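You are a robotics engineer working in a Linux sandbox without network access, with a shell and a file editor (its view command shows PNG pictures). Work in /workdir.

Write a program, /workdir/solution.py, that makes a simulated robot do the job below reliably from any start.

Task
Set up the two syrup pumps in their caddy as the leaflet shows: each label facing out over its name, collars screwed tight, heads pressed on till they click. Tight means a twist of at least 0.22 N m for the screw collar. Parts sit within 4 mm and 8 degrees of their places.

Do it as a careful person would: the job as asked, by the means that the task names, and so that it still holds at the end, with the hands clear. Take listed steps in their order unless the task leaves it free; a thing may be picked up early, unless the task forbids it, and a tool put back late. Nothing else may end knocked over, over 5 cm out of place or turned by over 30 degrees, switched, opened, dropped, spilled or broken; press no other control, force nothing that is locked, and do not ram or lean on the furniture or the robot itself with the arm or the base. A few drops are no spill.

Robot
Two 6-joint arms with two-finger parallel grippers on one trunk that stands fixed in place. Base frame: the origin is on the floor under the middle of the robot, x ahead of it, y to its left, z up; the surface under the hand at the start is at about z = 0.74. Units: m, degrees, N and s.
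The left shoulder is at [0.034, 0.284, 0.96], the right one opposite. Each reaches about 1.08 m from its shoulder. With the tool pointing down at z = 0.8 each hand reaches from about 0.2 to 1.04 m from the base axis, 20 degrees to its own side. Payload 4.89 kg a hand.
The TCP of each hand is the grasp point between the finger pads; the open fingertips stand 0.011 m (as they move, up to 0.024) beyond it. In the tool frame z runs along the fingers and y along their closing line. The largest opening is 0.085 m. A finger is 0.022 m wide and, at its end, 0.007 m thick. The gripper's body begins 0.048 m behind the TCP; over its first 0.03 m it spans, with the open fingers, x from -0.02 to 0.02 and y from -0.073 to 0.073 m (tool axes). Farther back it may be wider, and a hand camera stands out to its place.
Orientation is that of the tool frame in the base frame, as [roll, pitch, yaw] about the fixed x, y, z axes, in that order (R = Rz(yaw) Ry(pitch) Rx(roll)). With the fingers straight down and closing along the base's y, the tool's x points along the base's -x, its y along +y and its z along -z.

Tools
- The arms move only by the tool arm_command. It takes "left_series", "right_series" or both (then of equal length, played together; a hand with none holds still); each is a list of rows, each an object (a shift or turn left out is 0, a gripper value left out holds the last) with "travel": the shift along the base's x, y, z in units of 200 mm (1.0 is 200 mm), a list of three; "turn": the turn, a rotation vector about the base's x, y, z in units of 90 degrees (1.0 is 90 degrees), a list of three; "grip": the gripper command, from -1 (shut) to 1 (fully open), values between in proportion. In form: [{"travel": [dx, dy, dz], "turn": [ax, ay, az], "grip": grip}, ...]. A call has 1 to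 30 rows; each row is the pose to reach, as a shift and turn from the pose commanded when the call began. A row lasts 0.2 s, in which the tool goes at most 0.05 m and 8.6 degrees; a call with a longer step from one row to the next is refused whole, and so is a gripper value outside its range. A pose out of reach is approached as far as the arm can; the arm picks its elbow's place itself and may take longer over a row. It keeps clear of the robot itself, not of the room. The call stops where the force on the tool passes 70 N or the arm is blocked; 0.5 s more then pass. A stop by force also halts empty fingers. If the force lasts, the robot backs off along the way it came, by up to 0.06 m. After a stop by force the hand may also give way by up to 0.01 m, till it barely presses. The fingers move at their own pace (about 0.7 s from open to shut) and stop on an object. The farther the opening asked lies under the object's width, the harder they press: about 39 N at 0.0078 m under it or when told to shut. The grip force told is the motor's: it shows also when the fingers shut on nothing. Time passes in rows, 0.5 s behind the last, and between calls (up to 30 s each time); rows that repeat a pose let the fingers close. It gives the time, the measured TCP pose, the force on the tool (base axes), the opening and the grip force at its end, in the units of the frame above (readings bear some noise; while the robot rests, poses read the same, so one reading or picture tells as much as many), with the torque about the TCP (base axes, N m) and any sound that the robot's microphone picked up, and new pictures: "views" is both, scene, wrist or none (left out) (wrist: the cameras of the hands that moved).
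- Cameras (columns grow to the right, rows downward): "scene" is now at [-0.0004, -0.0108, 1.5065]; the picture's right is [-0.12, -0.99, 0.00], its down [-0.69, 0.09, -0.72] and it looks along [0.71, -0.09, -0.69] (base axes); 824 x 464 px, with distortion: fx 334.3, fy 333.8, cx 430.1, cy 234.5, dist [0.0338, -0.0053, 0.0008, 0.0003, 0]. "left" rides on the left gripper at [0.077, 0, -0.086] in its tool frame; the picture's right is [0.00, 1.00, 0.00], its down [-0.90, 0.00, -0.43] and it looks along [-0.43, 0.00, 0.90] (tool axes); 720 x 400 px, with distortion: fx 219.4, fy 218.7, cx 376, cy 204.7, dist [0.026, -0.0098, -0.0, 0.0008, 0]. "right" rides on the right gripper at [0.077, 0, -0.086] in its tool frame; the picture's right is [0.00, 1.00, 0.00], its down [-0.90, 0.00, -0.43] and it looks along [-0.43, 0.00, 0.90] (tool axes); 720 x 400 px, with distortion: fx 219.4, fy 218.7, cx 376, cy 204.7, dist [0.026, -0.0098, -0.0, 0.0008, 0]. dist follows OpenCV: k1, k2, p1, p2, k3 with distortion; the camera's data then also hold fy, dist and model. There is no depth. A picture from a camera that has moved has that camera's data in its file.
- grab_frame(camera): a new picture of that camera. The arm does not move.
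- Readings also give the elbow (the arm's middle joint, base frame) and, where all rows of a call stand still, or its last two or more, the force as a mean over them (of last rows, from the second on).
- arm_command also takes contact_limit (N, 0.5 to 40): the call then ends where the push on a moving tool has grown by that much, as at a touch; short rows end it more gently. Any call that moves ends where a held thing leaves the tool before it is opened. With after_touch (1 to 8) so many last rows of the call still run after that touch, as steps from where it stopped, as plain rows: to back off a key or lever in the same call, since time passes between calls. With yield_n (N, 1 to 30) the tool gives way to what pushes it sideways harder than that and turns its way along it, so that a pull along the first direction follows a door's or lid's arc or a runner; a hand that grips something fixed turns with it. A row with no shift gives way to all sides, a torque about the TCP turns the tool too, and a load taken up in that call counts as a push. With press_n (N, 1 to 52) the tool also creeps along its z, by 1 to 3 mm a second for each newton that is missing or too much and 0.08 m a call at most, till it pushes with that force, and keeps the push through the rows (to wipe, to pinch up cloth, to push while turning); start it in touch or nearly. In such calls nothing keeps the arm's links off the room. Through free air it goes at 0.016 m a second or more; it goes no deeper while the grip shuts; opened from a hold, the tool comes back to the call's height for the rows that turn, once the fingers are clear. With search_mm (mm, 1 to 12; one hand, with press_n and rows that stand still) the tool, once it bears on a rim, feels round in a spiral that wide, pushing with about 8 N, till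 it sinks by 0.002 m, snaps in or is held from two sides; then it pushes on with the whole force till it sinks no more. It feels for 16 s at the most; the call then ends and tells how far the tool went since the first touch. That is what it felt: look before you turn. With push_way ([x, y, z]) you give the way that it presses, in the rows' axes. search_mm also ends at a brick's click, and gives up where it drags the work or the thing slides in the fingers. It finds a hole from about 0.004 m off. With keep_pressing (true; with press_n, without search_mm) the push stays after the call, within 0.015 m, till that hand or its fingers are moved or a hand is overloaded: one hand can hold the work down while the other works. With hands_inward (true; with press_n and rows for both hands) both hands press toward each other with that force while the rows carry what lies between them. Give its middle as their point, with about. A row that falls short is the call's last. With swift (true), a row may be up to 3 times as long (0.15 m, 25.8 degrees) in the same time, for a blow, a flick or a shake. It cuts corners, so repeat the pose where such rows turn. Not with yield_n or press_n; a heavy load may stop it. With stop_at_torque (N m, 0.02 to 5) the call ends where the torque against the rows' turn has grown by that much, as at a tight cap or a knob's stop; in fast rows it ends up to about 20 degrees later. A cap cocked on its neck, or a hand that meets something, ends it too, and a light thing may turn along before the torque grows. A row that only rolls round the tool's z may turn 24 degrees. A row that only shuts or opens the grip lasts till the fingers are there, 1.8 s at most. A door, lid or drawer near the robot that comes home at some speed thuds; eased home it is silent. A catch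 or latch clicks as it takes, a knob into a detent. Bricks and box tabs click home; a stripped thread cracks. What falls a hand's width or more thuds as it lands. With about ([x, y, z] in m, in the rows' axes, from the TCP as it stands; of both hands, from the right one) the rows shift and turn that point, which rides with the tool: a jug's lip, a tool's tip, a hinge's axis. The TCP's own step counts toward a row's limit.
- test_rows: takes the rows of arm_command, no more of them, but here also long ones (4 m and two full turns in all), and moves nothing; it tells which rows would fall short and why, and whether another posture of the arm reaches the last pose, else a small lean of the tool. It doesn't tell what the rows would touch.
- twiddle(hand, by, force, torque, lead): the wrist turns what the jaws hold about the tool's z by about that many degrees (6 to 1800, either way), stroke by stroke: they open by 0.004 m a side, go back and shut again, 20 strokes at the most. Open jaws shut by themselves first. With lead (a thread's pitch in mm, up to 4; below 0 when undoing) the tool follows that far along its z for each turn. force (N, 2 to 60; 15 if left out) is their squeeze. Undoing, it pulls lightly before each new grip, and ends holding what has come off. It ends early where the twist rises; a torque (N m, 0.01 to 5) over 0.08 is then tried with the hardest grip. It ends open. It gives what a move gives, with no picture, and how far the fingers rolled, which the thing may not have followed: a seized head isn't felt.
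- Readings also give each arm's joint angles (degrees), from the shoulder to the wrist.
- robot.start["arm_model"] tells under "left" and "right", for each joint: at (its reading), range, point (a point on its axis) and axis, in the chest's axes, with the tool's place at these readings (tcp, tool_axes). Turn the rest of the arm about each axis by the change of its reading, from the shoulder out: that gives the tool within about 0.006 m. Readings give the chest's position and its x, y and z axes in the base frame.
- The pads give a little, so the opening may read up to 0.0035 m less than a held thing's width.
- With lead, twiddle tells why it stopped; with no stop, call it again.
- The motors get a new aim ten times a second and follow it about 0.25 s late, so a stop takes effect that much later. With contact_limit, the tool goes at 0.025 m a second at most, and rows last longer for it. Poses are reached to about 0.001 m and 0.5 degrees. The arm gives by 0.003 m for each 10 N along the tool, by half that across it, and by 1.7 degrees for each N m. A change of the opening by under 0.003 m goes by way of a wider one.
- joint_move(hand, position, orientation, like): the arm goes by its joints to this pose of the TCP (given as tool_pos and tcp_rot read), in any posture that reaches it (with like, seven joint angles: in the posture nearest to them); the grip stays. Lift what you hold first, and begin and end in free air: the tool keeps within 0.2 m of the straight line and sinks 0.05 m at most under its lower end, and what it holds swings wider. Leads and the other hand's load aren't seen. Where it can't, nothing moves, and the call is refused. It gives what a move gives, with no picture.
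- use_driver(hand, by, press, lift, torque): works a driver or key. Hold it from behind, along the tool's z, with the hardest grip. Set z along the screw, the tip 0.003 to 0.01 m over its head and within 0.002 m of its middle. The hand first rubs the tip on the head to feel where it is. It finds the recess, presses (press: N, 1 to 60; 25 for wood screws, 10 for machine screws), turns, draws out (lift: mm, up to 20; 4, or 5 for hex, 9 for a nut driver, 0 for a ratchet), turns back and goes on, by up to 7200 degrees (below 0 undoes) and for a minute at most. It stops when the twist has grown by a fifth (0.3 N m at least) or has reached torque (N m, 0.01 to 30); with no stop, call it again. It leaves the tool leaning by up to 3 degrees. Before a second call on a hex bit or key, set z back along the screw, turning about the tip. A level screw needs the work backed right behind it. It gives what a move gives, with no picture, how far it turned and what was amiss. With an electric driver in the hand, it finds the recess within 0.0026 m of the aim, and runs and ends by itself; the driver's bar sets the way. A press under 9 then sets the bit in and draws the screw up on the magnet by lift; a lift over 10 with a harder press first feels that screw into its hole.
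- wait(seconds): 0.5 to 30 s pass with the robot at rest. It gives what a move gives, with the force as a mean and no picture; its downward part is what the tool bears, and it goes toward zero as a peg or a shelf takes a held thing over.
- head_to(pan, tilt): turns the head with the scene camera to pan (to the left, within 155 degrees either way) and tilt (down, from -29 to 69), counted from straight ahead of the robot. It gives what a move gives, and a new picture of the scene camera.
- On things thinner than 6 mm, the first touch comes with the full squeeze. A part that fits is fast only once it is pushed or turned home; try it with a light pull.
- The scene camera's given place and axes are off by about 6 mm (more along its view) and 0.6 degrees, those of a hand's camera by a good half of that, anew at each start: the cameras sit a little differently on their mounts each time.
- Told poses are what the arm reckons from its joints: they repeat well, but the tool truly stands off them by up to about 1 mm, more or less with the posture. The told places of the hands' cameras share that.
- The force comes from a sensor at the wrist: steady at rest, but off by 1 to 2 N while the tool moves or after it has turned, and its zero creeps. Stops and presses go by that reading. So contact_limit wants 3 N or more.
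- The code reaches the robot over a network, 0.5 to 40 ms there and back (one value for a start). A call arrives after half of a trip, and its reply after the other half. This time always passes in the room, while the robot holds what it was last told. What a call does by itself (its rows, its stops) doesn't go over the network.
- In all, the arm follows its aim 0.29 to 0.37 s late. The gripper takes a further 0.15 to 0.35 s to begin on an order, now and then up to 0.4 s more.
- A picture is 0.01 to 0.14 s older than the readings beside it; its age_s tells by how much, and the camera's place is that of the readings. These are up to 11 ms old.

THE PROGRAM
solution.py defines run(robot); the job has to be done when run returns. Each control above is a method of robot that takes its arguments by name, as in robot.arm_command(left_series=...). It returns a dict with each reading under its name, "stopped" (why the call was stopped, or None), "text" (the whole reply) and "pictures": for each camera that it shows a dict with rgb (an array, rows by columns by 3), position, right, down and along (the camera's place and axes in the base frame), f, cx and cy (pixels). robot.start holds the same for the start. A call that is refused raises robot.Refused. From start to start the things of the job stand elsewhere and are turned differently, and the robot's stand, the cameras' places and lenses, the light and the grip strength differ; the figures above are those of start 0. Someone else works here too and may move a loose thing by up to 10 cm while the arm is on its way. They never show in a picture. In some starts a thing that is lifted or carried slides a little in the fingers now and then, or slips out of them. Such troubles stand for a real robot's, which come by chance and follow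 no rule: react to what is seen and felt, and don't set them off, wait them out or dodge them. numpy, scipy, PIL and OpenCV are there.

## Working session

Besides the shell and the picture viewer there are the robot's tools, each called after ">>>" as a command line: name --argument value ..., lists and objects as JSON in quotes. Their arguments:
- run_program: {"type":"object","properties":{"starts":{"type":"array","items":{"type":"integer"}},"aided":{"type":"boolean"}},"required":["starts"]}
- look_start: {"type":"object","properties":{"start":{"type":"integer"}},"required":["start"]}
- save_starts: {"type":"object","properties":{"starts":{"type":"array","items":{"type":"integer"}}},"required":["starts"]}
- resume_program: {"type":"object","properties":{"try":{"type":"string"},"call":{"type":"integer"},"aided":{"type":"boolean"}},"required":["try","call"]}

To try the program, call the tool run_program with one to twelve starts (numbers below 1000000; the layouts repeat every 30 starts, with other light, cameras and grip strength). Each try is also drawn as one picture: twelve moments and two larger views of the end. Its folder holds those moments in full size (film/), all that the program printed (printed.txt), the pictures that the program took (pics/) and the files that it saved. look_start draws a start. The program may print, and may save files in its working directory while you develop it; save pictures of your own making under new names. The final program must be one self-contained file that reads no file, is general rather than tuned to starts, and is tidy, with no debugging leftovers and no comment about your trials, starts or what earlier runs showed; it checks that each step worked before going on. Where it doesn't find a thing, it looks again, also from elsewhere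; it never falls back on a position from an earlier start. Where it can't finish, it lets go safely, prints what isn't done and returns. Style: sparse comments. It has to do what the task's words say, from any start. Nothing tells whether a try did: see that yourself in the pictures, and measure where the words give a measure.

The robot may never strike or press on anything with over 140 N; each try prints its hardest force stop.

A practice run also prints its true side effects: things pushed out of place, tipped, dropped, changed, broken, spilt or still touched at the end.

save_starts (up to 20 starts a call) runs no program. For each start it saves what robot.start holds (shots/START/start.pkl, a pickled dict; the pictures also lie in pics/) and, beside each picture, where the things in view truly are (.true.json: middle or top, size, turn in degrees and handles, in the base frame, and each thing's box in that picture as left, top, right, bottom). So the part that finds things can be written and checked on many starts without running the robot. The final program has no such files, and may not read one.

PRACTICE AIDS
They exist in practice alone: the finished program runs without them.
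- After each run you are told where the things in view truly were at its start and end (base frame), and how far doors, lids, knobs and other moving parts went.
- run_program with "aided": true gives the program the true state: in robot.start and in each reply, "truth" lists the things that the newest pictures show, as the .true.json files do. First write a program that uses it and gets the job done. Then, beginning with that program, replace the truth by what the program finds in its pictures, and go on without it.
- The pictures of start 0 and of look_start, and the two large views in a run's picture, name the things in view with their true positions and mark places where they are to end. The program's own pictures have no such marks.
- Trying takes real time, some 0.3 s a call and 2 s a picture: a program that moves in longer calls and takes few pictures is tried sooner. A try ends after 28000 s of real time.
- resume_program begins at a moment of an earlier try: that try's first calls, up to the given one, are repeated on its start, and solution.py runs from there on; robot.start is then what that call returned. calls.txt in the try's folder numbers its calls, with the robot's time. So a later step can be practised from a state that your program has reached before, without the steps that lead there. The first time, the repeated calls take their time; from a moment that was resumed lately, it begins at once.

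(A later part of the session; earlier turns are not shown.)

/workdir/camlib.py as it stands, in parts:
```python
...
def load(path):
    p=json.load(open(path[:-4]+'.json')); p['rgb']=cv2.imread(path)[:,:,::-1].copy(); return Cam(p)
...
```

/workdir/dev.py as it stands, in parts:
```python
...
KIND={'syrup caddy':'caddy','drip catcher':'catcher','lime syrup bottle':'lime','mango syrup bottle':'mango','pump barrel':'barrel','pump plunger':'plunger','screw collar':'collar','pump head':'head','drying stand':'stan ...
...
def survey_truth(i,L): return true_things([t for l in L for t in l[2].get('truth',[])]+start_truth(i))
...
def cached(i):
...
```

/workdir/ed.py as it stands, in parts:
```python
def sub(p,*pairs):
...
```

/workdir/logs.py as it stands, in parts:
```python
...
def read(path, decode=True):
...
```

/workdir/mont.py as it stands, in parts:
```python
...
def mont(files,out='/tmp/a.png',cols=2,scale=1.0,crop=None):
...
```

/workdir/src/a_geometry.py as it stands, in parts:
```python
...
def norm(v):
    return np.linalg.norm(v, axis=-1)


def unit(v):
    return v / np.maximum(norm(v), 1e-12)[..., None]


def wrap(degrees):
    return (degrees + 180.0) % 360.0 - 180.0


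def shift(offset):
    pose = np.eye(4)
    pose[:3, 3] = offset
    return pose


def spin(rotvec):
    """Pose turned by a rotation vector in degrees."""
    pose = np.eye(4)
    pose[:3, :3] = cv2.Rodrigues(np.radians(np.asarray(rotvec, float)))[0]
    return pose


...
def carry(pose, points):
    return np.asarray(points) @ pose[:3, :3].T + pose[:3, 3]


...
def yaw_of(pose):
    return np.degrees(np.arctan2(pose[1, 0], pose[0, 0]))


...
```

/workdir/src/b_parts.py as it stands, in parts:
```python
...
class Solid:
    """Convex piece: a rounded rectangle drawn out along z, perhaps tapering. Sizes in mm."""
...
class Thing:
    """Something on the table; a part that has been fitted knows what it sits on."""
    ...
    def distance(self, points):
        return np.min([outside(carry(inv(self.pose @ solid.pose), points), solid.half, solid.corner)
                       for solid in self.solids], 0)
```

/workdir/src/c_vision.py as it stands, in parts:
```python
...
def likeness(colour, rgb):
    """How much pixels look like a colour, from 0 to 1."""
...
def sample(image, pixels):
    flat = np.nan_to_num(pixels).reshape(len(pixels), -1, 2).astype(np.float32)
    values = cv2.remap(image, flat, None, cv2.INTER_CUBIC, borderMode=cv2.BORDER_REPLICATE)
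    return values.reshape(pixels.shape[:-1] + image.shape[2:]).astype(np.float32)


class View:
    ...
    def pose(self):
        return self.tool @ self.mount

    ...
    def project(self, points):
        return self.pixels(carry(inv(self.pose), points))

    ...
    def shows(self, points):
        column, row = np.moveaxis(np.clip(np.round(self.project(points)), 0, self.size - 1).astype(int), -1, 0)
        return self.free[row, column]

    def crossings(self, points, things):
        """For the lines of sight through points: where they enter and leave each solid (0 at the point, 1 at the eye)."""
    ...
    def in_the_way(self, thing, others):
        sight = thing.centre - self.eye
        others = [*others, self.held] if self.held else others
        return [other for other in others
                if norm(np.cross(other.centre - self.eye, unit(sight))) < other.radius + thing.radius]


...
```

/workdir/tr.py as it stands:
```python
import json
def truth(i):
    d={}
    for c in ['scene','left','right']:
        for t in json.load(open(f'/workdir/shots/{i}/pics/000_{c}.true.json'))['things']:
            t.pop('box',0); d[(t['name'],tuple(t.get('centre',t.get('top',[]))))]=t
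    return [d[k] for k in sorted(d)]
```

```bash
cd /workdir && cat src/e_plan.py && cat dev.py logs.py ed.py src/dev_log.py survey_exp.py mont.py
```

```text
# ---------------------------------------------------------------- planning

ALL_ROUND = range(0, 360, 15)
TILTS = (0, -15, 15, -30, 30, -45, 45)
SLACK = 0.012
POCKETS = {"lime": at(-50, 30, 8), "mango": at(50, 30, 8)}
TRAY = at(0, -31, 8)
# For each part: the height of its seat over the foot of its bottle (mm), how far it sinks in (mm),
# and the turns that leave it the same.
Fitting = collections.namedtuple("Fitting", "height depth turns")
FITTINGS = {"catcher": Fitting(0, 40, (0, 180)), "lime": Fitting(0, 37, [0]), "mango": Fitting(0, 37, [0]),
            "barrel": Fitting(14, 118, ALL_ROUND), "plunger": Fitting(92, 56, ALL_ROUND),
            "collar": Fitting(128, 56, ALL_ROUND), "head": Fitting(172, 12, [0])}
Grasp = collections.namedtuple("Grasp", "pose width cost")
Move = collections.namedtuple("Move", "cost hand grasp goal")


def grasps(width, low, yaws, tilts, beyond=7.0, cost=0.0, frame=at()):
    """Tool poses in a part's frame that close across its axis, with the pads' lowest corner at this height (mm)."""
    found = []
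    for yaw, tilt in itertools.product(yaws, tilts):
        lean = np.sin(np.radians(tilt))
        pose = frame @ spin(Z * yaw) @ at(beyond * lean, 0, low + 11 * abs(lean)) @ pointing(0, tilt)
        found.append(Grasp(pose @ shift(-Z * fingertip(width * MM)), width * MM,
                           cost + abs(tilt) / 60 + 0.3 * (tilt < 0)))
    return found


GRASPS = {
    "caddy": grasps(42, 22, (90, 270), TILTS, frame=at(y=20)),
    "catcher": grasps(54, 6.5, (0, 180), (0, -8, 8, -20, 20)),
    "lime": grasps(30.5, 112, ALL_ROUND, TILTS),
    "mango": grasps(30.5, 112, ALL_ROUND, TILTS),
    "barrel": grasps(21, 122.5, ALL_ROUND, (45, -45), cost=-0.7) + grasps(21, 122.5, ALL_ROUND, (30, 60, -60, 75, -75)),
    "plunger": grasps(10, 61, ALL_ROUND, TILTS) + grasps(10, 61, (90, 270), (45, 60, -60), beyond=-4, cost=1),
    "collar": grasps(39.5, 4, ALL_ROUND, [0]) + grasps(39.5, 3, ALL_ROUND, TILTS[1:], cost=0.7),
    "head": grasps(30, 3.5, (60, 75, 90, 105, 120, 240, 255, 270, 285, 300), TILTS),
}
# These serve only to put a part down elsewhere.
SPARE_GRASPS = {
    "barrel": [grasp for low in (93, 76, 123) for grasp in grasps(21, low, ALL_ROUND, (90, -90, 70, -70, 110, -110),
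                                                                  cost=abs(low - 90) / 30 - 1.5)],
    "catcher": [grasp for x in (-30, 30) for grasp in grasps(54, 4, (0, 180), TILTS, cost=1, frame=at(x))],
}


def raised(poses, height):
    return shift(Z * height) @ poses


class Room:
    """The things to keep clear of."""

    def __init__(self, things):
        solids = [(thing.pose @ solid.pose, solid.half, solid.corner) for thing in things for solid in thing.solids]
        frames, self.half, self.corner = map(np.array, zip(*solids))
        self.into = inv(frames)[:, :3]

    def distances(self, points):
        local = (self.into[..., :3] @ points.T).transpose(2, 0, 1) + self.into[..., 3]
        return outside(local, self.half, self.corner)

    def clearance(self, solids, poses, enough=0.025):
        """For each pose, the least distance of these solids from the things, up to enough."""
        least = np.full(len(poses), enough)
        for solid in solids:
            near = self.distances((poses @ solid.pose[:, 3])[:, :3]) < norm(solid.half) + least[:, None]
            pose, other = np.nonzero(near & (least > -0.003)[:, None])
            frames = self.into[other] @ poses[pose]
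            points = solid.skin @ frames[..., :3].transpose(0, 2, 1) + frames[:, None, :, 3]
            np.minimum.at(least, pose, outside(points, self.half[other, None], self.corner[other, None]).min(1))
        return least

    def arm_clearance(self, corners):
        points = np.concatenate([corners[:, :3], (corners[:, :-1] * 2 + corners[:, 1:]) / 3], 1)
        distances = np.minimum(self.distances(points.reshape(-1, 3)).min(1), points[..., 2].ravel() - TABLE)
        return distances.reshape(points.shape[:2]).min(1) - 0.06


def headroom(solids, poses):
    corners = np.concatenate([solid.corners for solid in solids])
    return (poses[:, 2, :3] @ corners.T).min(1) + poses[:, 2, 3] - TABLE


def strain(hand, poses, rise, opening, room):
    """How awkward it is to come down to each pose from that far over it; infinite where it can't be done."""
    solids = gripper(round(opening / MM))
    fingers, body = solids[:4], solids[4:]
    cost = np.zeros(len(poses))
    for height in (0, rise, min(rise / 2, 0.03)):
        here = raised(poses, height)
        joints, corners = solve_arm(hand, here)
        cost[np.isnan(joints[:, 0]) | (headroom(fingers, here) < 0.0015)] = np.inf
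        fine = np.flatnonzero(np.isfinite(cost))
        if not len(fine):
            break
        here, joints = here[fine], joints[fine]
        near = room.clearance(fingers, here, 0.008)
        far = np.min([room.clearance(body, here), headroom(body, here), room.arm_clearance(corners[fine])], 0)
        total = (ramp(joints[:, 2], 35, 12) ** 2 + ramp(abs(joints[:, 5]), 145, 170) + ramp(abs(joints[:, 4] - 90), 50, 75)
                 + ramp(near, 0.008, 0.0) + 3 * ramp(far, 0.025, 0.0) ** 2)
        cost[fine] = np.where((near < 0.0005) | (far < 0.002), np.inf, np.maximum(cost[fine], total))
    return cost


def sweeps(start, end):
    """The two ways to turn from one pose to another while going straight; what is upright stays so."""
    quaternion = Rotation.from_matrix(end[:3, :3] @ start[:3, :3].T).as_quat()
    yaw = wrap(2 * np.degrees(np.arctan2(quaternion[2], quaternion[3])))
    for turn in (yaw, yaw - np.copysign(360, yaw))[:1 + (abs(yaw) > 10)]:
        unturned = spin_about(end[:3, 3], -Z * turn) @ end
        count = int(1 + max(apart(start, end) / 0.04, np.hypot(turn, norm(turn_between(start, unturned))) / 7.6))
        steps = [(blend(start, unturned, share), share) for share in np.arange(1, count + 1) / count]
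        yield [spin_about(pose[:3, 3], Z * turn * share) @ pose for pose, share in steps]


def drawn_in(hand, pose, height, reach):
    place = pose[:3, 3]
    inward = (MOUNT * mirror(hand) - place) * [1, 1, 0]
    return shift(unit(inward) * max(0.0, norm(inward) - reach) + Z * max(0.0, height - place[2])) @ pose


def passable(hand, path, solids, room):
    path = np.array([pose for a, b in zip(path, path[1:]) for pose in (a, blend(a, b, 0.5))] + path[-1:])
    joints, corners = solve_arm(hand, path)
    if np.isnan(joints[2:]).any() or np.nanmax(np.abs(np.diff(joints, axis=0)), initial=0) > 20:
        return False
    clear = np.fmin(np.minimum(room.clearance(solids, path), headroom(solids, path)), room.arm_clearance(corners))
    steps = np.arange(len(path))
    wanted = np.minimum(np.minimum(clear[0] + 0.002 * steps, clear[-1] + 0.002 * steps[::-1]) - 0.006, 0.022)
    return (clear >= np.maximum(wanted, min(clear[0], clear[-1], 0.005) - 0.001)).all()


def route(hand, start, end, solids, room):
    """Poses that lead from start to end clear of the room, or None."""
    top = max(start[2, 3], end[2, 3])
    heights = [top + 0.03] + [height for height in (0.95, 1.0, 1.05, 1.11) if height > top + 0.05]
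    for height, reach in [(0, 2), *itertools.product(heights, (2, 0.84, 0.76, 0.66, 0.56))]:
        first, last = (drawn_in(hand, pose, height, reach) for pose in (start, end))
        if np.isnan(solve_arm(hand, [first, last] if height else [last])[0]).any():
            continue
        for middle in sweeps(first, last):
            path = line(start, first) + [first] + middle + [last] + line(last, end) if height else middle
            if passable(hand, [start] + path, solids, room):
                return path
    return None


def laden(opening, part=None, hold=None):
    """The solids of a hand and of the part that it holds, in the tool frame."""
    return gripper(round(opening / MM)) + ([solid.moved(hold) for solid in part.solids] if part else [])


def lift_of(part):
    return 0.055 if part.kind == "plunger" else 0.045


def plan_move(part, goals, rise, options, rooms):
    """The easiest way for one hand to bring the part to one of the goals, or None."""
    moves = []
    for hand, room in rooms.items():
        poses = np.array([grasp.pose for grasp in options])
        opening = options[0].width + SLACK
        costs = strain(hand, part.pose @ poses, lift_of(part), opening, room) + [grasp.cost for grasp in options]
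        pairs = [(k, goal) for k in np.argsort(costs)[:1500 // len(goals)] if costs[k] < np.inf for goal in goals]
        if pairs:
            places = np.round([goal @ poses[k] for k, goal in pairs], 5) + 0.0
            places, index = np.unique(places, axis=0, return_inverse=True)
            ends = strain(hand, places, rise, opening, room)[index.ravel()]
            moves += [Move(costs[k] + end + 0.05 * norm(goal[:3, 0] - part.pose[:3, 0]), hand, options[k], goal)
                      for (k, goal), end in zip(pairs, ends) if end < np.inf]
    for move in sorted(moves, key=lambda move: move.cost)[:12]:
        start, end = raised(part.pose @ move.grasp.pose, lift_of(part)), raised(move.goal @ move.grasp.pose, rise)
        if route(move.hand, start, end, laden(move.grasp.width, part, inv(move.grasp.pose)), rooms[move.hand]):
            return move
    return None


def free_places(part, room, table_edge):
    """Poses in which the part could be put down, the roomy and near ones first."""
    rest = RESTS[part.kind][part.kind == "plunger"][0]
    rest = shift(-Thing(part.kind, rest).centre * [1, 1, 0]) @ rest
    spots = np.array(list(itertools.product(np.arange(table_edge + 0.05, 0.93, 0.03), np.arange(-0.33, 0.34, 0.03),
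                                            [TABLE + 0.004])))
    spots = spots[room.distances(spots).min(1) > 0.03]
    poses = np.array([on_table(x, y, yaw) @ rest for x, y, _ in spots
                      for yaw in range(0, 360, 360 if part.kind == "collar" else 45)]).reshape(-1, 4, 4)
    corners = np.concatenate([solid.corners for solid in part.solids])
    clear = np.minimum(room.clearance(part.solids, poses, 0.05),
                       (poses[:, 0, :3] @ corners.T).min(1) + poses[:, 0, 3] - table_edge)
    far = np.max([distance_from(hand, poses[:, :3, 3]) for hand in HANDS], 0)
    merit = clear - 0.03 * norm(poses[:, :3, 3] - part.centre) - 0.3 * np.maximum(far - 0.85, 0)
    return [poses[k] for k in np.argsort(-merit) if clear[k] > 0.012]


def caddy_place(caddy, fixed, loose):
    """The nearest pose of the caddy in which an upright hand reaches both pockets and the tray."""
    options = []
    for distance, heading, turn in itertools.product((0, 0.015, 0.03, 0.044, 0.07, 0.1, 0.14), range(100, 261, 20),
                                                     (0, -12, 12, -25, 25)):
        step = spin(Z * heading)[:3, 0] * distance
        cost = 0.03 * bool(distance or turn) + 0.5 * distance + 0.0004 * abs(turn) + 0.3 * (distance > 0.045)
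        options.append((cost, shift(step) @ caddy.pose @ spin(Z * turn)))
    costs, poses = map(np.array, zip(*options))
    for seat, easy in ((POCKETS["lime"], 0.872), (POCKETS["mango"], 0.872), (TRAY, 0.893)):
        excess = np.min([distance_from(hand, (poses @ seat)[:, :3, 3]) for hand in HANDS], 0) - easy
        costs += 3 * np.maximum(excess, 0) + (excess > 0.02)
    moving = np.array([apart(pose, caddy.pose) + norm(turn_between(pose, caddy.pose)) > 1e-4 for pose in poses])
    halfway = np.array([blend(caddy.pose, pose, 0.5) for pose in poses])
    for things, price in [(fixed, 10.0)] + [([thing], 0.06) for thing in loose]:
        clear = np.min([Room(things).clearance(caddy.solids[:1], way, 0.01) for way in (poses, halfway)], 0)
        costs += price * moving * (clear < 0.008)
    return poses[costs.argmin()] if moving[costs.argmin()] else None
"""Offline helpers: loads the source modules into one namespace."""
import glob, time, sys
for f in sorted(glob.glob('/workdir/src/[a-z]_*.py')): exec(compile(open(f).read(), f, 'exec'))
from logs import read, survey as survey_log
from mont import mont
from tr import truth as start_truth
np.set_printoptions(precision=2, suppress=True, linewidth=200)
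KIND={'syrup caddy':'caddy','drip catcher':'catcher','lime syrup bottle':'lime','mango syrup bottle':'mango','pump barrel':'barrel','pump plunger':'plunger','screw collar':'collar','pump head':'head','drying stand':'stand','syrup pump leaflet':'leaflet'}
def tool_reading(r,h):
    T=shift(r[h+'_tool_pos']); T[:3,:3]=Rotation.from_euler('xyz',r[h+'_tcp_rot'],degrees=True).as_matrix(); return T
def tool_camera(p):
    T=shift(p['position']); T[:3,:3]=Rotation.from_matrix(np.array([p['right'],p['down'],p['along']]).T).as_matrix(); return T@inv(CAMERA)
def views_of(L,source='camera',cal=True):
    out={}
    for h in HANDS:
        V=[View(r['pictures'][h], tool_camera(r['pictures'][h]) if source=='camera' else tool_reading(r,h), CAMERA, .085) for n,a,r in L if h in r['pictures']]
        if cal:
            M=find_mount(V)
            for v in V: v.mount=M
        out[h]=V
    return out
MID={'caddy':(0,0,22.5),'catcher':(0,0,8.5),'lime':(0,0,66),'mango':(0,0,66),'barrel':(0,0,67),'plunger':(0,0,46),'collar':(0,0,16.5),'head':(0,-23,12),'stand':(0,0,63),'leaflet':(0,0,132.5)}
def true_things(T):
    out=[]
    for t in T:
        k=KIND.get(t['name'])
        if not k or any(o.kind==k and norm(o.true_centre-t['centre'])<.004 for o in out): continue
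        P=shift(t['centre'])@spin(Z*t['yaw'])@shift(-np.array(MID[k])*MM)
        if k not in('barrel','plunger') and abs(P[2,3]-TABLE)<.0012: P[2,3]=TABLE
        o=Thing(k,P); o.true_centre=np.array(t['centre']); o.tilt=t['tilt']; out.append(o)
    return out
def survey_truth(i,L): return true_things([t for l in L for t in l[2].get('truth',[])]+start_truth(i))
def overlay(view,thing,others=(),zoom=4,pad=12,size=None):
    f=visible_edges(thing,view,list(others))
    if not f: return None
    u=view.project(f[0]); a=np.maximum(u.min(0).astype(int)-pad,0); b=u.max(0).astype(int)+pad
    if size: zoom=size/max(b-a)
    im=cv2.resize(view.rgb[a[1]:b[1],a[0]:b[0],::-1],None,fx=zoom,fy=zoom,interpolation=cv2.INTER_CUBIC)
    for p,c in zip(u,f[3]):
        q=np.round((p-a+.5)*zoom-.5).astype(int); cv2.circle(im,tuple(map(int,q)),1,(255,0,255) if c[0]=='~' else (0,0,255),-1)
    return im
def file_view(path,mount,opening=.085):
    import json
    p=json.load(open(path[:-4]+'.json')); p['rgb']=cv2.imread(path)[:,:,::-1].copy()
    return View(p,tool_camera(p),mount,opening)
import pickle, os
def cached(i):
    L=survey_log(i); f=f'/tmp/mount{i}.pkl'
    V=views_of(L,'tool',cal=not os.path.exists(f))
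    if not os.path.exists(f): pickle.dump({h:V[h][0].mount for h in HANDS},open(f,'wb'))
    M=pickle.load(open(f,'rb'))
    for h in HANDS:
        for v in V[h]: v.mount=M[h]
    return V, survey_truth(i,L)
import pickle, cv2, numpy as np
def read(path, decode=True):
    out=[]
    with open(path if path.endswith('.pkl') else path+'/log.pkl','rb') as f:
        while True:
            try: n,a,r=pickle.load(f)
            except (EOFError,pickle.UnpicklingError): break
            if decode:
                for p in (r.get('pictures') or {}).values(): p['rgb']=cv2.imdecode(p['rgb'],1)
            out.append((n,a,r))
    return out
import glob
def survey(i):
    n=i if i<12 else i+30
    return read(glob.glob(f'/workdir/runs/01[123]_start{n}')[0])
def sub(p,*pairs):
    p='/workdir/src/'+[f for f in __import__('os').listdir('/workdir/src') if f.startswith(p+'_')][0] if len(p)==1 else p
    s=open(p).read()
    for a,b in zip(pairs[::2],pairs[1::2]):
        if isinstance(a,tuple):
            i=s.index(a[0]); j=s.index(a[1],i+1) if a[1] else len(s); s=s[:i]+b+s[j:]
        else:
            assert s.count(a)==1,(s.count(a),a); s=s.replace(a,b)
    open(p,'w').write(s)


class Logged:
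    """Development only: records every call."""
    def __init__(self, robot):
        import pickle
        self.robot, self.start, self.Refused, self.n = robot, robot.start, robot.Refused, 0
        self.out = open("log.pkl", "wb"); self.pickle = pickle
        self.note("start", {}, robot.start)

    def note(self, name, args, reply):
        reply = dict(reply)
        reply["pictures"] = {k: dict(p, rgb=cv2.imencode(".png", p["rgb"])[1]) for k, p in (reply.get("pictures") or {}).items()}
        self.pickle.dump((name, args, reply), self.out); self.out.flush()

    def __getattr__(self, name):
        def call(**args):
            reply = getattr(self.robot, name)(**args)
            self.n += 1
            self.note(name, args, reply)
            return reply
        return call

SURVEY = ((0.56, 0.33, 0, 0), (0.56, 0.09, 0, 0), (0.66, 0.02, 75, 0), (0.82, 0.05, 0, 8),
          (0.88, 0.10, 150, 24), (0.90, 0.36, 90, 18), (0.80, 0.34, 0, 4))


def survey_pose(hand, x, y, yaw, lean):
    place = np.array([x, y * SIDE[hand], 1.01])
    out = unit((place - MOUNT * mirror(hand)) * [1, 1, 0])
    return shift(place) @ spin(np.cross(out, Z) * lean) @ pointing(-SIDE[hand] * yaw)


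def run(robot):
    robot = Logged(robot)
    last = robot.start
    def pose(h):
        T = shift(last[h + "_tool_pos"]); T[:3, :3] = Rotation.from_euler("xyz", last[h + "_tcp_rot"], degrees=True).as_matrix(); return T
    def go(h, T, **kw):
        nonlocal last
        a = pose(h); P = line(a, T) + [T]
        last = robot.arm_command(**{h + "_series": [dict(travel=list((p[:3, 3] - a[:3, 3]) / .2), turn=list(turn_between(a, p) / 90)) for p in P]}, **kw)
        if last["stopped"] or "reach" in last["text"]: print(last["text"])
    park = lambda h: shift([0.42, SIDE[h] * 0.55, 1.1]) @ DOWN
    go("left", park("left"))
    for h in HANDS:
        for s in SURVEY:
            go(h, survey_pose(h, *s), views="wrist")
        go(h, park(h))
    robot.grab_frame(camera="scene")
import sys, cv2, numpy as np
def mont(files,out='/tmp/a.png',cols=2,scale=1.0,crop=None):
    T=[]
    for f in files:
        im=cv2.imread(f) if isinstance(f,str) else f
        if crop: im=im[crop[1]:crop[3],crop[0]:crop[2]]
        im=cv2.resize(im,None,fx=scale,fy=scale,interpolation=cv2.INTER_CUBIC if scale>1 else cv2.INTER_AREA)
        if isinstance(f,str): cv2.putText(im,f.split('/')[-1][:-4],(3,14),0,.5,(0,255,255))
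        T.append(im)
    h=max(t.shape[0] for t in T); w=max(t.shape[1] for t in T)
    W=np.zeros((h*((len(T)+cols-1)//cols),w*cols,3),np.uint8)
    for i,t in enumerate(T): W[i//cols*h:i//cols*h+t.shape[0],i%cols*w:i%cols*w+t.shape[1]]=t
    cv2.imwrite(out,W)
```

```bash
cd /workdir && ps aux | grep -v grep | grep python; cat /tmp/bash_jobs.1000/536234602468/stderr | tail -5; cat /tmp/bash_jobs.1000/536234602468/rc; cat t9.py t4.py t4s.py det.sh; cat explib.py; ls runs
```

```text
from dev import *
cv2.setNumThreads(1)
k=sys.argv[1]
VAR={'barrel':[[("ivory",9),("ivory",12),("steel",9)],[("ivory",10),("steel",9)],[("ivory",10),("white",10),("steel",9)],[("ivory",10),("steel",7),("steel",12)],[("ivory",8),("ivory",12),("white",10),("steel",7),("steel",12)]],
 'head':[[("black",17)],[("black",17),("steel",18)],[("black",19),("steel",20)]]}[k]
pv=plan_view; memo={}
def pv2(v,c,h,kn):
    if (c,h) not in memo: memo[c,h]=pv(v,c,h,kn)
    a=memo[c,h]
    if TOP and c!='steel': a=cv2.morphologyEx(a[0],cv2.MORPH_TOPHAT,np.ones((TOP,TOP),np.uint8))[None]
    return a
guesses.__globals__['plan_view']=pv2
R={}
for i in range(30):
    V,T=cached(i); W=V['right']+V['left']; K=[Thing(k_,p) for k_,p in pickle.load(open(f'/tmp/det{i}.pkl','rb'))[1] if k_ not in(k,'barrel')]; memo.clear()
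    for j,lk in enumerate(VAR):
      for TOP in(0,19):
        G=[(s,Thing(k,p)) for s,p in guesses(k,(*RESTS[k][0][:2],lk),W,K)[:150]]; G=[g for g in G if not overlaps(g[1],K)]
        ok=lambda g,o: norm((carry(g[1].pose,np.array(MID[k])*MM)-o.true_centre)[:2])<.008
        O=[o for o in T if o.kind==k]; bad=max([g[0] for g in G if min(norm(g[1].centre-o.true_centre) for o in O)>.08]+[.08])
        for o in O:
            r=next((n for n,g in enumerate(G) if ok(g,o)),99); R.setdefault((j,TOP),[]).append((r,G[r][0]/bad if r<99 else 0))
for key,v in R.items(): v=np.array(v); print(k,key,np.sort(v[:,0])[-5:],np.sort(v[:,1])[:4],np.median(v[:,1]).round(2))
from dev import *
cv2.setNumThreads(1)
for i in map(int,sys.argv[1:]):
    V,T=cached(i); W=V['right']+V['left']; known=[]; out=f'{i:2d}'; t0=time.time(); rec=[]
    for k in RESTS:
        n=COUNTS.get(k,1); R=search(k,RESTS[k][:1],W,known,4*n)
        for j,r in enumerate(R):
            t=r[1]; c=carry(t.pose,np.array(MID[k])*MM); o=min((o for o in T if o.kind==k),key=lambda o:norm(o.true_centre-c)); e=norm(o.true_centre-c)*1000
            per={'lime':90,'mango':90,'catcher':180,'caddy':360,'stand':360,'head':360,'leaflet':360}.get(k)
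            dy=abs(wrap((yaw_of(t.pose)-yaw_of(o.pose))*360/per))*per/360 if per else 0
            rec.append((k,j<n,e,dy,r[0],*r[2:]))
            if j<n and (e>(4 if k!='leaflet' else 12) or dy>4): out+=f' BAD {k} e={e:.0f} dy={dy:.0f} s={r[0]:.2f}'
        known+=[r[1] for r in R[:n]]
    pickle.dump((rec,[(t.kind,t.pose) for t in known]),open(f'/tmp/det{i}.pkl','wb'))
    if 'BAD' in out: print(out,flush=True)
from dev import *
R=[r for i in range(30) for r in pickle.load(open(f'/tmp/det{i}.pkl','rb'))[0]]
for k in RESTS:
    g=np.array([r[2:] for r in R if r[0]==k and r[2]<15 and r[3]<5]); b=np.array([r[2:] for r in R if r[0]==k and not(r[2]<15 and r[3]<5)]+[[0]*6])
    print(f'{k:8s}',len(g),'err',g[:,:2].mean(0),g[:,:2].max(0),'good min',g[:,2:].min(0),'med',np.median(g[:,2:5],0),'bad max',b[:,2:5].max(0))
export OMP_NUM_THREADS=1 OPENBLAS_NUM_THREADS=1
(python t4.py $(seq 0 14) 2>&1 | tail -20 | tr '\n' ';' | cut -c1-900 & python t4.py $(seq 15 29) 2>&1 | tail -20 | tr '\n' ';' | cut -c1-900; wait); python t4s.py
import numpy as np, json
from scipy.spatial.transform import Rotation as Rot
CAM_T=np.array([0.077,0,-0.086]); CAM_R=np.array([[0,1,0],[-.9026,0,-.4305],[-.4305,0,.9026]]).T
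def down(yaw=0,tilt=0):
    return (Rot.from_euler('z',yaw,degrees=True)*Rot.from_euler('y',-tilt,degrees=True)).as_matrix()@np.diag([-1.,1,-1])
class X:
    def __init__(s,robot): s.r=robot; s.last=robot.start
    def pose(s,h): return np.array(s.last[h+'_tool_pos']),Rot.from_euler('xyz',s.last[h+'_tcp_rot'],degrees=True).as_matrix()
    def go(s,h,p,R=None,grip=None,step=0.045,**kw):
        p0,R0=s.pose(h); R=R0 if R is None else R
        d=np.array(p)-p0; w=Rot.from_matrix(R@R0.T).as_rotvec(degrees=True)
        n=int(max(1,np.ceil(np.linalg.norm(d)/step),np.ceil(np.linalg.norm(w)/8)))
        n=min(n,30)
        rows=[dict(travel=list(d*k/n/0.2),turn=list(w*k/n/90)) for k in range(1,n+1)]
        if grip is not None:
            for r in rows: r['grip']=grip
        s.last=s.r.arm_command(**{h+'_series':rows},**kw)
        if s.last['stopped']: print('STOP',s.last['stopped'])
        return s.last
    def look(s,h,target,dist,yaw,tilt,**kw):
        R=down(yaw,tilt); c=np.array(target)-R@CAM_R[:,2]*dist
        p=c-R@CAM_T
        r=s.go(h,p,R,views='wrist',**kw); print('look',np.round(p,3),r[h+'_tool_pos'],r[h+'_joint angles']); return r
    def grip(s,h,w,**kw):
        g=float(np.clip(w/0.0425-1,-1,1))
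        s.last=s.r.arm_command(**{h+'_series':[dict(grip=g)]*3},**kw); s.say(h,'grip'); return s.last
    def say(s,h,tag):
        r=s.last; extra=[l for l in r['text'].split('\n') if not l.startswith(('left_','right_','chest','head pan','clock')) and 'joints allow' not in l]
        print(tag,r['clock'],r[h+'_tool_pos'],r[h+'_tcp_rot'],'F',r[h+'_force'],'T',r[h+'_wrist_torque'],'gap',r[h+'_finger_gap'],r[h+'_finger_force'],extra)
    def tru(s,*names):
        r=s.r.grab_frame(camera='scene')
        for t in r.get('truth',[]):
            if any(n in t['name'] for n in names): print('   TRUE',t['name'],t['centre'],t.get('yaw'),t.get('tilt'),t.get('foot_top_z'))
def ax(a): a=np.radians(a); return np.array([np.cos(a),np.sin(a),0]),np.array([-np.sin(a),np.cos(a),0])
Z=np.array([0,0,1.])
003_start0
004_start0
005_start0
006_start0
007_start0
008_start0
009_start25
010_start0
011_start0
011_start1
011_start10
011_start11
011_start2
011_start3
011_start4
011_start5
011_start6
011_start7
011_start8
011_start9
012_start42
012_start43
012_start44
012_start45
012_start46
012_start47
012_start48
012_start49
012_start50
013_start51
013_start52
013_start53
013_start54
013_start55
013_start56
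013_start57
013_start58
013_start59cat: /tmp/bash_jobs.1000/536234602468/rc: No such file or directory
```

View /workdir/start0/pics/000_scene.png

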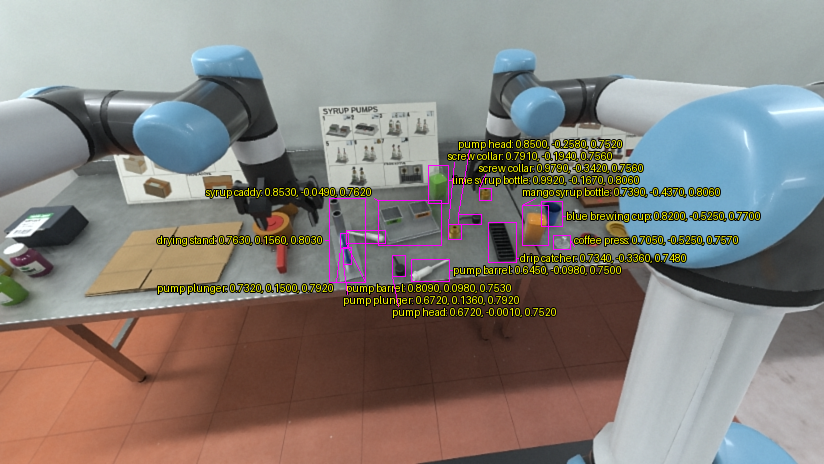

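```bash
cd /workdir && export OMP_NUM_THREADS=1 OPENBLAS_NUM_THREADS=1 && python - <<'E'
from ed import sub
sub('d',('    "head": [(pose','    "barrel"'),'''    "head": [(pose, range(0, 360, 8), [("black", height), ("steel", height + 1)]) for pose, height in (
        (UPRIGHT, 19), (at(z=24) @ spin(Y * 180), 8),
        (at(z=15) @ spin(X * 11) @ spin(Y * 90), 11), (at(z=15) @ spin(X * 11) @ spin(-Y * 90), 11))],
''')
E
cat > u1.py <<'E'
from dev import *
ims=[]
for i in (0,3,7):
    V,T=cached(i); W=V['right']+V['left']
    for t in T:
        if t.kind in('lime','mango'):
            u,z=np.meshgrid(np.arange(-35,35,.5),np.arange(110,0,-.5))
            for turn in (0,180):
                P=t.pose@spin(Z*turn)
                pts=carry(P,np.dstack([u,0*u-28.2,z])*MM); c=pts[110,70]
                best=sorted([v for v in W if v.shows(c)],key=lambda v:-unit(v.eye-c)@-P[:3,1]/norm(v.eye-c))[:2-turn//180]
                for v in best: ims.append(np.clip(sample(v.rgb,v.project(pts)),0,255).astype(np.uint8)[...,::-1].copy())
mont(ims,cols=9)
ims=[]
for i in (0,3,7,12):
    V,T=cached(i); W=V['right']+V['left']
    for t in T:
        if t.kind=='caddy':
            u,z=np.meshgrid(np.arange(-90,90,.33),np.arange(55,0,-.33)); P=t.pose
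            pts=carry(P,np.dstack([u,0*u-2,z])*MM); c=pts[80,270]
            best=sorted([v for v in W if v.shows(c)],key=lambda v:-unit(v.eye-c)@-P[:3,1]/norm(v.eye-c))[:2]
            for v in best: ims.append(np.clip(sample(v.rgb,v.project(pts)),0,255).astype(np.uint8)[...,::-1].copy())
mont(ims,'/tmp/b.png',cols=2)
E
rm -f /tmp/a.png /tmp/b.png; python u1.py
```

```text
(no output)
```

View /tmp/a.png

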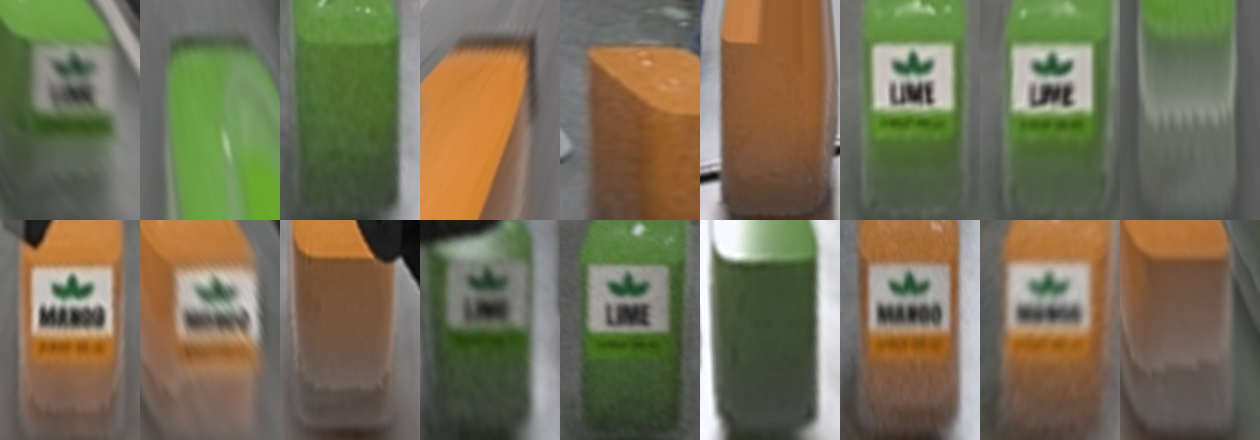

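View /tmp/b.png

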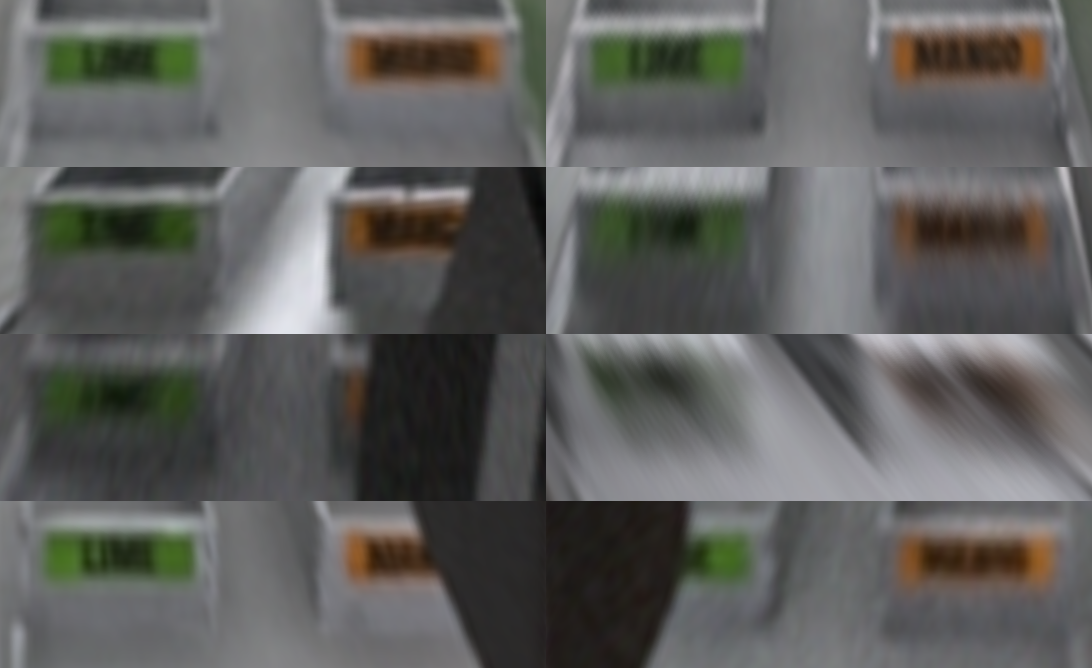

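```bash
cd /workdir && export OMP_NUM_THREADS=1 OPENBLAS_NUM_THREADS=1 && cat >> src/d_search.py <<'E'


def face_colours(thing, frame, patches, views, others):
    """For each view of a face that looks along -y of the frame: its worth, and the pixels of each patch (x, z in mm)."""
    points = np.array([[(x, 0, z) for x in np.linspace(*across, 9) for z in np.linspace(*up, 5)]
                       for across, up in patches])
    points = carry(thing.pose @ frame, points * MM)
    for view in views:
        sight = view.eye - points.mean((0, 1))
        facing = unit(sight) @ -(thing.pose @ frame)[:3, 1]
        if facing < 0.2:
            continue
        enter, leave, _ = view.crossings(points.reshape(-1, 3), [thing, *view.in_the_way(thing, others)])
        shown = view.shows(points) & ~((enter < leave) & (leave > 0) & (enter < 1)).any(1).reshape(points.shape[:2])
        if shown.mean(1).min() > 0.4:
            pixels = sample(view.rgb, view.project(points))
            yield min(facing * (0.25 / norm(sight)) ** 2, 1.0), [rgb[keep] for rgb, keep in zip(pixels, shown)]


def label_votes(bottle, views, others):
    """For each side of a bottle, how clearly it shows a pale field over a vivid band (below 0: it does not)."""
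    votes = []
    for turn in (0, 90, 180, 270):
        total = worth = 0.0
        for weight, patches in face_colours(bottle, spin(Z * turn) @ at(y=-28.2),
                                            [((-17, 17), (58, 84)), ((-17, 17), (44, 51))], views, others):
            field, band = (np.mean(1 - (rgb.min(1) + 4) / (rgb.max(1) + 4)) for rgb in patches)
            total, worth = total + weight * np.clip((band - field - 0.15) / 0.15, -1, 1), worth + weight
        votes.append(total / (worth + 0.2))
    return np.array(votes)


def plate_vote(caddy, views, others):
    """Above 0 where the green name plate is the left one."""
    total = 0.0
    for side in (-1, 1):
        for weight, (rgb,) in face_colours(caddy, at(50 * side, -2.2), [((-23, 23), (30, 41))], views, others):
            total += side * weight * (likeness("orange", rgb) - likeness("green", rgb)).mean()
    return total
E
cat > u2.py <<'E'
from dev import *
ims=[]
for i in range(30):
    V,T=cached(i); W=V['right']+V['left']; K=[Thing(k,p) for k,p in pickle.load(open(f'/tmp/det{i}.pkl','rb'))[1]]
    out=f'{i:2d}'
    for t in K:
        O=[o for o in K if o is not t]
        if t.kind in('lime','mango'):
            tr=next(o for o in T if o.kind==t.kind); k=round(wrap(yaw_of(tr.pose)-yaw_of(t.pose))/90)
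            out+=' '+str(np.roll(label_votes(t,W,O),-k))
        if t.kind=='caddy': out+=f' {plate_vote(t,W,O):.2f}'
    print(out)
E
python u2.py;  cat /tmp/bash_jobs.1000/536234602468/stdout | tail -10
```

```text
 0 1.56 [ 0.45  0.   -0.82 -0.76] [ 0.   -0.5  -0.8  -0.78]
 1 0.82 [ 0.78 -0.9  -0.74  0.  ] [ 0.79 -0.7  -0.52 -0.58]
 2 0.62 [ 0.57  0.   -0.81 -0.89] [ 0.83 -0.78  0.    0.  ]
 3 0.66 [ 0.74 -0.57 -0.5  -0.83] [ 0.67 -0.69 -0.72 -0.88]
 4 0.00 [ 0.68 -0.82 -0.71 -0.48] [ 0.9  -0.77 -0.37 -0.62]
 5 1.04 [ 0.75 -0.56 -0.46 -0.85] [ 0.84 -0.77  0.   -0.42]
 6 1.22 [ 0.73  0.   -0.46 -0.82] [ 0.39  0.   -0.41 -0.84]
 7 0.19 [ 0.78 -0.77 -0.68  0.  ] [ 0.88 -0.83 -0.5  -0.6 ]
 8 1.39 [ 0.67 -0.66 -0.86 -0.82] [ 0.21 -0.6  -0.89 -0.75]
 9 1.74 [ 0.76 -0.88 -0.71  0.  ] [ 0.58 -0.89 -0.78  0.  ]
10 0.40 [ 0.51 -0.66 -0.85 -0.82] [ 0.82 -0.82 -0.52  0.  ]
11 1.57 [ 0.49 -0.6  -0.86 -0.61] [ 0.88 -0.84 -0.52 -0.31]
12 1.17 [ 0.77 -0.86 -0.51  0.  ] [ 0.82 -0.83 -0.65 -0.31]
13 0.01 [ 0.77 -0.7  -0.53  0.  ] [ 0.58 -0.43 -0.72 -0.8 ]
14 0.58 [ 0.06 -0.84 -0.8  -0.65] [ 0.76 -0.51 -0.43 -0.82]
15 1.65 [ 0.   -0.61 -0.88 -0.67] [ 0.   -0.84 -0.81 -0.46]
16 1.41 [ 0.21 -0.81 -0.52  0.  ] [ 0.88 -0.83 -0.5  -0.13]
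17 0.00 [ 0.58  0.    0.   -0.81] [ 0.   -0.82 -0.85 -0.53]
18 0.91 [ 0.78 -0.57  0.   -0.54] [ 0.52 -0.86 -0.77 -0.52]
19 1.54 [ 0.   -0.84 -0.86 -0.71] [ 0.86 -0.72 -0.51 -0.74]
20 1.26 [ 0.42 -0.46 -0.8  -0.71] [ 0.38 -0.87 -0.86 -0.49]
21 0.86 [ 0.69 -0.29 -0.86 -0.73] [ 0.67 -0.48 -0.79 -0.73]
22 0.86 [ 0.77 -0.57 -0.46 -0.86] [ 0.69  0.   -0.66 -0.86]
23 1.11 [ 0.   -0.8  -0.88 -0.65] [ 0.84 -0.72  0.   -0.66]
24 0.34 [ 0.58 -0.57 -0.68 -0.85] [ 0.52  0.   -0.56 -0.85]
25 1.37 [ 0.56 -0.66 -0.74 -0.8 ] [ 0.9  -0.73 -0.24 -0.74]
26 0.10 [ 0.7  -0.81  0.   -0.45] [ 0.82 -0.86 -0.56  0.  ]
27 1.38 [ 0.72 -0.52 -0.48 -0.86] [ 0.19 -0.84 -0.87 -0.7 ]
28 1.82 [ 0.81 -0.71  0.   -0.75] [ 0.   -0.49 -0.88 -0.78]
29 0.97 [ 0.7  -0.45 -0.17 -0.85] [ 0.    0.   -0.86 -0.78]
head (0, 0) [ 4.  4.  7. 23. 99.] [0.   0.81 0.88 1.01] 1.3
head (0, 19) [ 6.  7.  8. 16. 99.] [0.   0.65 0.83 0.89] 1.46
head (1, 0) [1. 1. 1. 1. 1.] [1.12 1.15 1.2  1.22] 1.67
head (1, 19) [1. 1. 1. 1. 1.] [1.03 1.08 1.15 1.15] 1.65
head (2, 0) [1. 1. 1. 1. 2.] [1.2  1.24 1.24 1.27] 1.75
head (2, 19) [1. 1. 1. 1. 1.] [1.1  1.14 1.19 1.2 ] 1.75
```

```bash
cd /workdir && export OMP_NUM_THREADS=1 OPENBLAS_NUM_THREADS=1 && cat > u3.py <<'E'
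from dev import *
for i in range(30):
    L=read(glob.glob(f'/workdir/runs/01[123]_start{i if i<12 else i+30}')[0],False); T=survey_truth(i,L)
    F={}
    for t in [t for l in L for t in l[2].get('truth',[])]+start_truth(i):
        if t['name'] not in KIND: F[t['name'],tuple(np.round(t['centre'],2))]=t
    out=[]
    for t in F.values():
        s=np.array(t['size'])*1000
        box=Thing('x',shift(t['centre'])@spin(Z*t['yaw']),[Solid('x',s[0],s[1],-s[2]/2,s[2]/2)])
        d,k=min((box.distance(o.true_centre),o.kind) for o in T if o.kind not in('leaflet','stand'))
        if d<.11: out.append(f"{t['name']} {s.round()} {k} {d*1000:.0f}")
    print(i,'; '.join(out))
E
python u3.py
```

```text
Traceback (most recent call last):
  File "/workdir/u3.py", line 9, in <module>
    s=np.array(t['size'])*1000
               ~^^^^^^^^
KeyError: 'size'
```

```bash
cd /workdir && export OMP_NUM_THREADS=1 OPENBLAS_NUM_THREADS=1 && python - <<'E'
from dev import *
seen=set()
for i in range(0,30,3):
  for t in start_truth(i):
    if t['name'] not in KIND and t['name'] not in seen: seen.add(t['name']); print(t)
E
```

```text
{'name': 'blue brewing cup', 'centre': [0.82, -0.525, 0.77], 'size': [0.059, 0.059, 0.06], 'yaw': -90.0, 'tilt': 0, 'foot_top_z': [0.74, 0.8]}
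{'name': 'coffee press', 'centre': [0.705, -0.525, 0.757], 'size': [0.048, 0.048, 0.035], 'yaw': -90.0, 'tilt': 0, 'foot_top_z': [0.74, 0.775]}
{'name': 'red tape gun', 'centre': [0.774, 0.469, 0.769], 'size': [0.307, 0.125, 0.058], 'yaw': 10.0, 'tilt': 0, 'foot_top_z': [0.74, 0.798], 'handles': [[0.685, 0.436, 0.769]]}
{'name': 'coffee glass', 'centre': [0.79, -0.575, 0.783], 'size': [0.059, 0.059, 0.085], 'yaw': -90.0, 'tilt': 0, 'foot_top_z': [0.74, 0.825]}
{'name': 'brown carton right bottom flap', 'centre': [0.66, 0.67, 0.744], 'handles': [[0.633, 0.692, 0.743]], 'moves': 'turns', 'axis': [0.0, 1.0, -0.03], 'pivot': [0.696, 0.67, 0.744], 'now': -0.0, 'shut_open': [90.0, 0.0]}
{'name': 'brown carton right top flap', 'centre': [0.74, 0.57, 0.744], 'handles': [[0.767, 0.57, 0.744]], 'moves': 'turns', 'axis': [0.0, -1.0, 0.03], 'pivot': [0.704, 0.57, 0.744], 'now': -0.0, 'shut_open': [90.0, 0.0]}
{'name': 'brown carton right wall', 'centre': [0.65, 0.57, 0.744], 'moves': 'turns', 'axis': [-1.0, 0.0, 0.0], 'pivot': [0.65, 0.64, 0.743], 'now': 2.0, 'shut_open': [90.0, 0.0]}
```

```bash
cd /workdir && export OMP_NUM_THREADS=1 OPENBLAS_NUM_THREADS=1 && tail -10 /tmp/bash_jobs.1000/536234602468/stdout; sed -i "s/if t\['name'\] not in KIND:/if t['name'] not in KIND and 'size' in t:/" u3.py && python u3.py
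```

```text
barrel (0, 0) [ 2.  2.  4.  7. 12.] [0.77 0.8  0.85 0.93] 1.27
barrel (0, 19) [2. 2. 2. 2. 4.] [0.75 0.93 0.95 0.97] 1.32
barrel (1, 0) [2. 2. 2. 3. 5.] [0.74 0.9  0.9  0.92] 1.19
barrel (1, 19) [2. 2. 2. 2. 5.] [0.71 0.89 0.9  0.91] 1.19
barrel (2, 0) [ 2.  2.  2. 10. 11.] [0.87 0.87 0.93 0.94] 1.24
barrel (2, 19) [1. 1. 2. 2. 3.] [0.89 0.97 1.05 1.08] 1.39
barrel (3, 0) [2. 2. 2. 2. 5.] [0.82 0.93 0.94 0.94] 1.18
barrel (3, 19) [2. 2. 3. 5. 5.] [0.8  0.93 0.93 0.94] 1.17
barrel (4, 0) [1. 2. 2. 5. 6.] [0.89 0.92 1.03 1.05] 1.32
barrel (4, 19) [1. 1. 2. 2. 3.] [0.96 0.96 1.12 1.14] 1.36
0 coffee press [48. 48. 35.] mango 72; blue brewing cup [59. 59. 60.] mango 78
1 red tape gun [307. 125.  58.] barrel 97
2 red tape gun [307. 125.  58.] plunger 106
3 coffee press [48. 48. 35.] head 108; blue brewing cup [59. 59. 60.] head 80
4 red tape gun [307. 125.  58.] plunger 91
5 
6 coffee glass [59. 59. 85.] mango 90; red tape gun [307. 125.  58.] barrel 41
7 
8 red tape gun [307. 125.  58.] barrel 81
9 red tape gun [307. 125.  58.] barrel 104; coffee press [48. 48. 35.] head 63
10 red tape gun [307. 125.  58.] barrel 101; coffee press [48. 48. 35.] collar 107; blue brewing cup [59. 59. 60.] collar 80
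11 
12 coffee glass [59. 59. 85.] lime 94
13 blue brewing cup [59. 59. 60.] mango 64; coffee glass [59. 59. 85.] mango 92
14 red tape gun [307. 125.  58.] barrel 94
15 red tape gun [307. 125.  58.] barrel 57
16 red tape gun [307. 125.  58.] barrel 88
17 blue brewing cup [59. 59. 60.] lime 57; coffee glass [59. 59. 85.] lime 89
18 
19 
20 red tape gun [307. 125.  58.] barrel 98
21 red tape gun [307. 125.  58.] plunger 87
22 red tape gun [307. 125.  58.] barrel 71
23 
24 
25 
26 blue brewing cup [59. 59. 60.] lime 61; red tape gun [307. 125.  58.] barrel 83; coffee glass [59. 59. 85.] lime 91
27 red tape gun [307. 125.  58.] barrel 33
28 coffee glass [59. 59. 85.] lime 94; red tape gun [307. 125.  58.] barrel 93
29 red tape gun [307. 125.  58.] barrel 62
```

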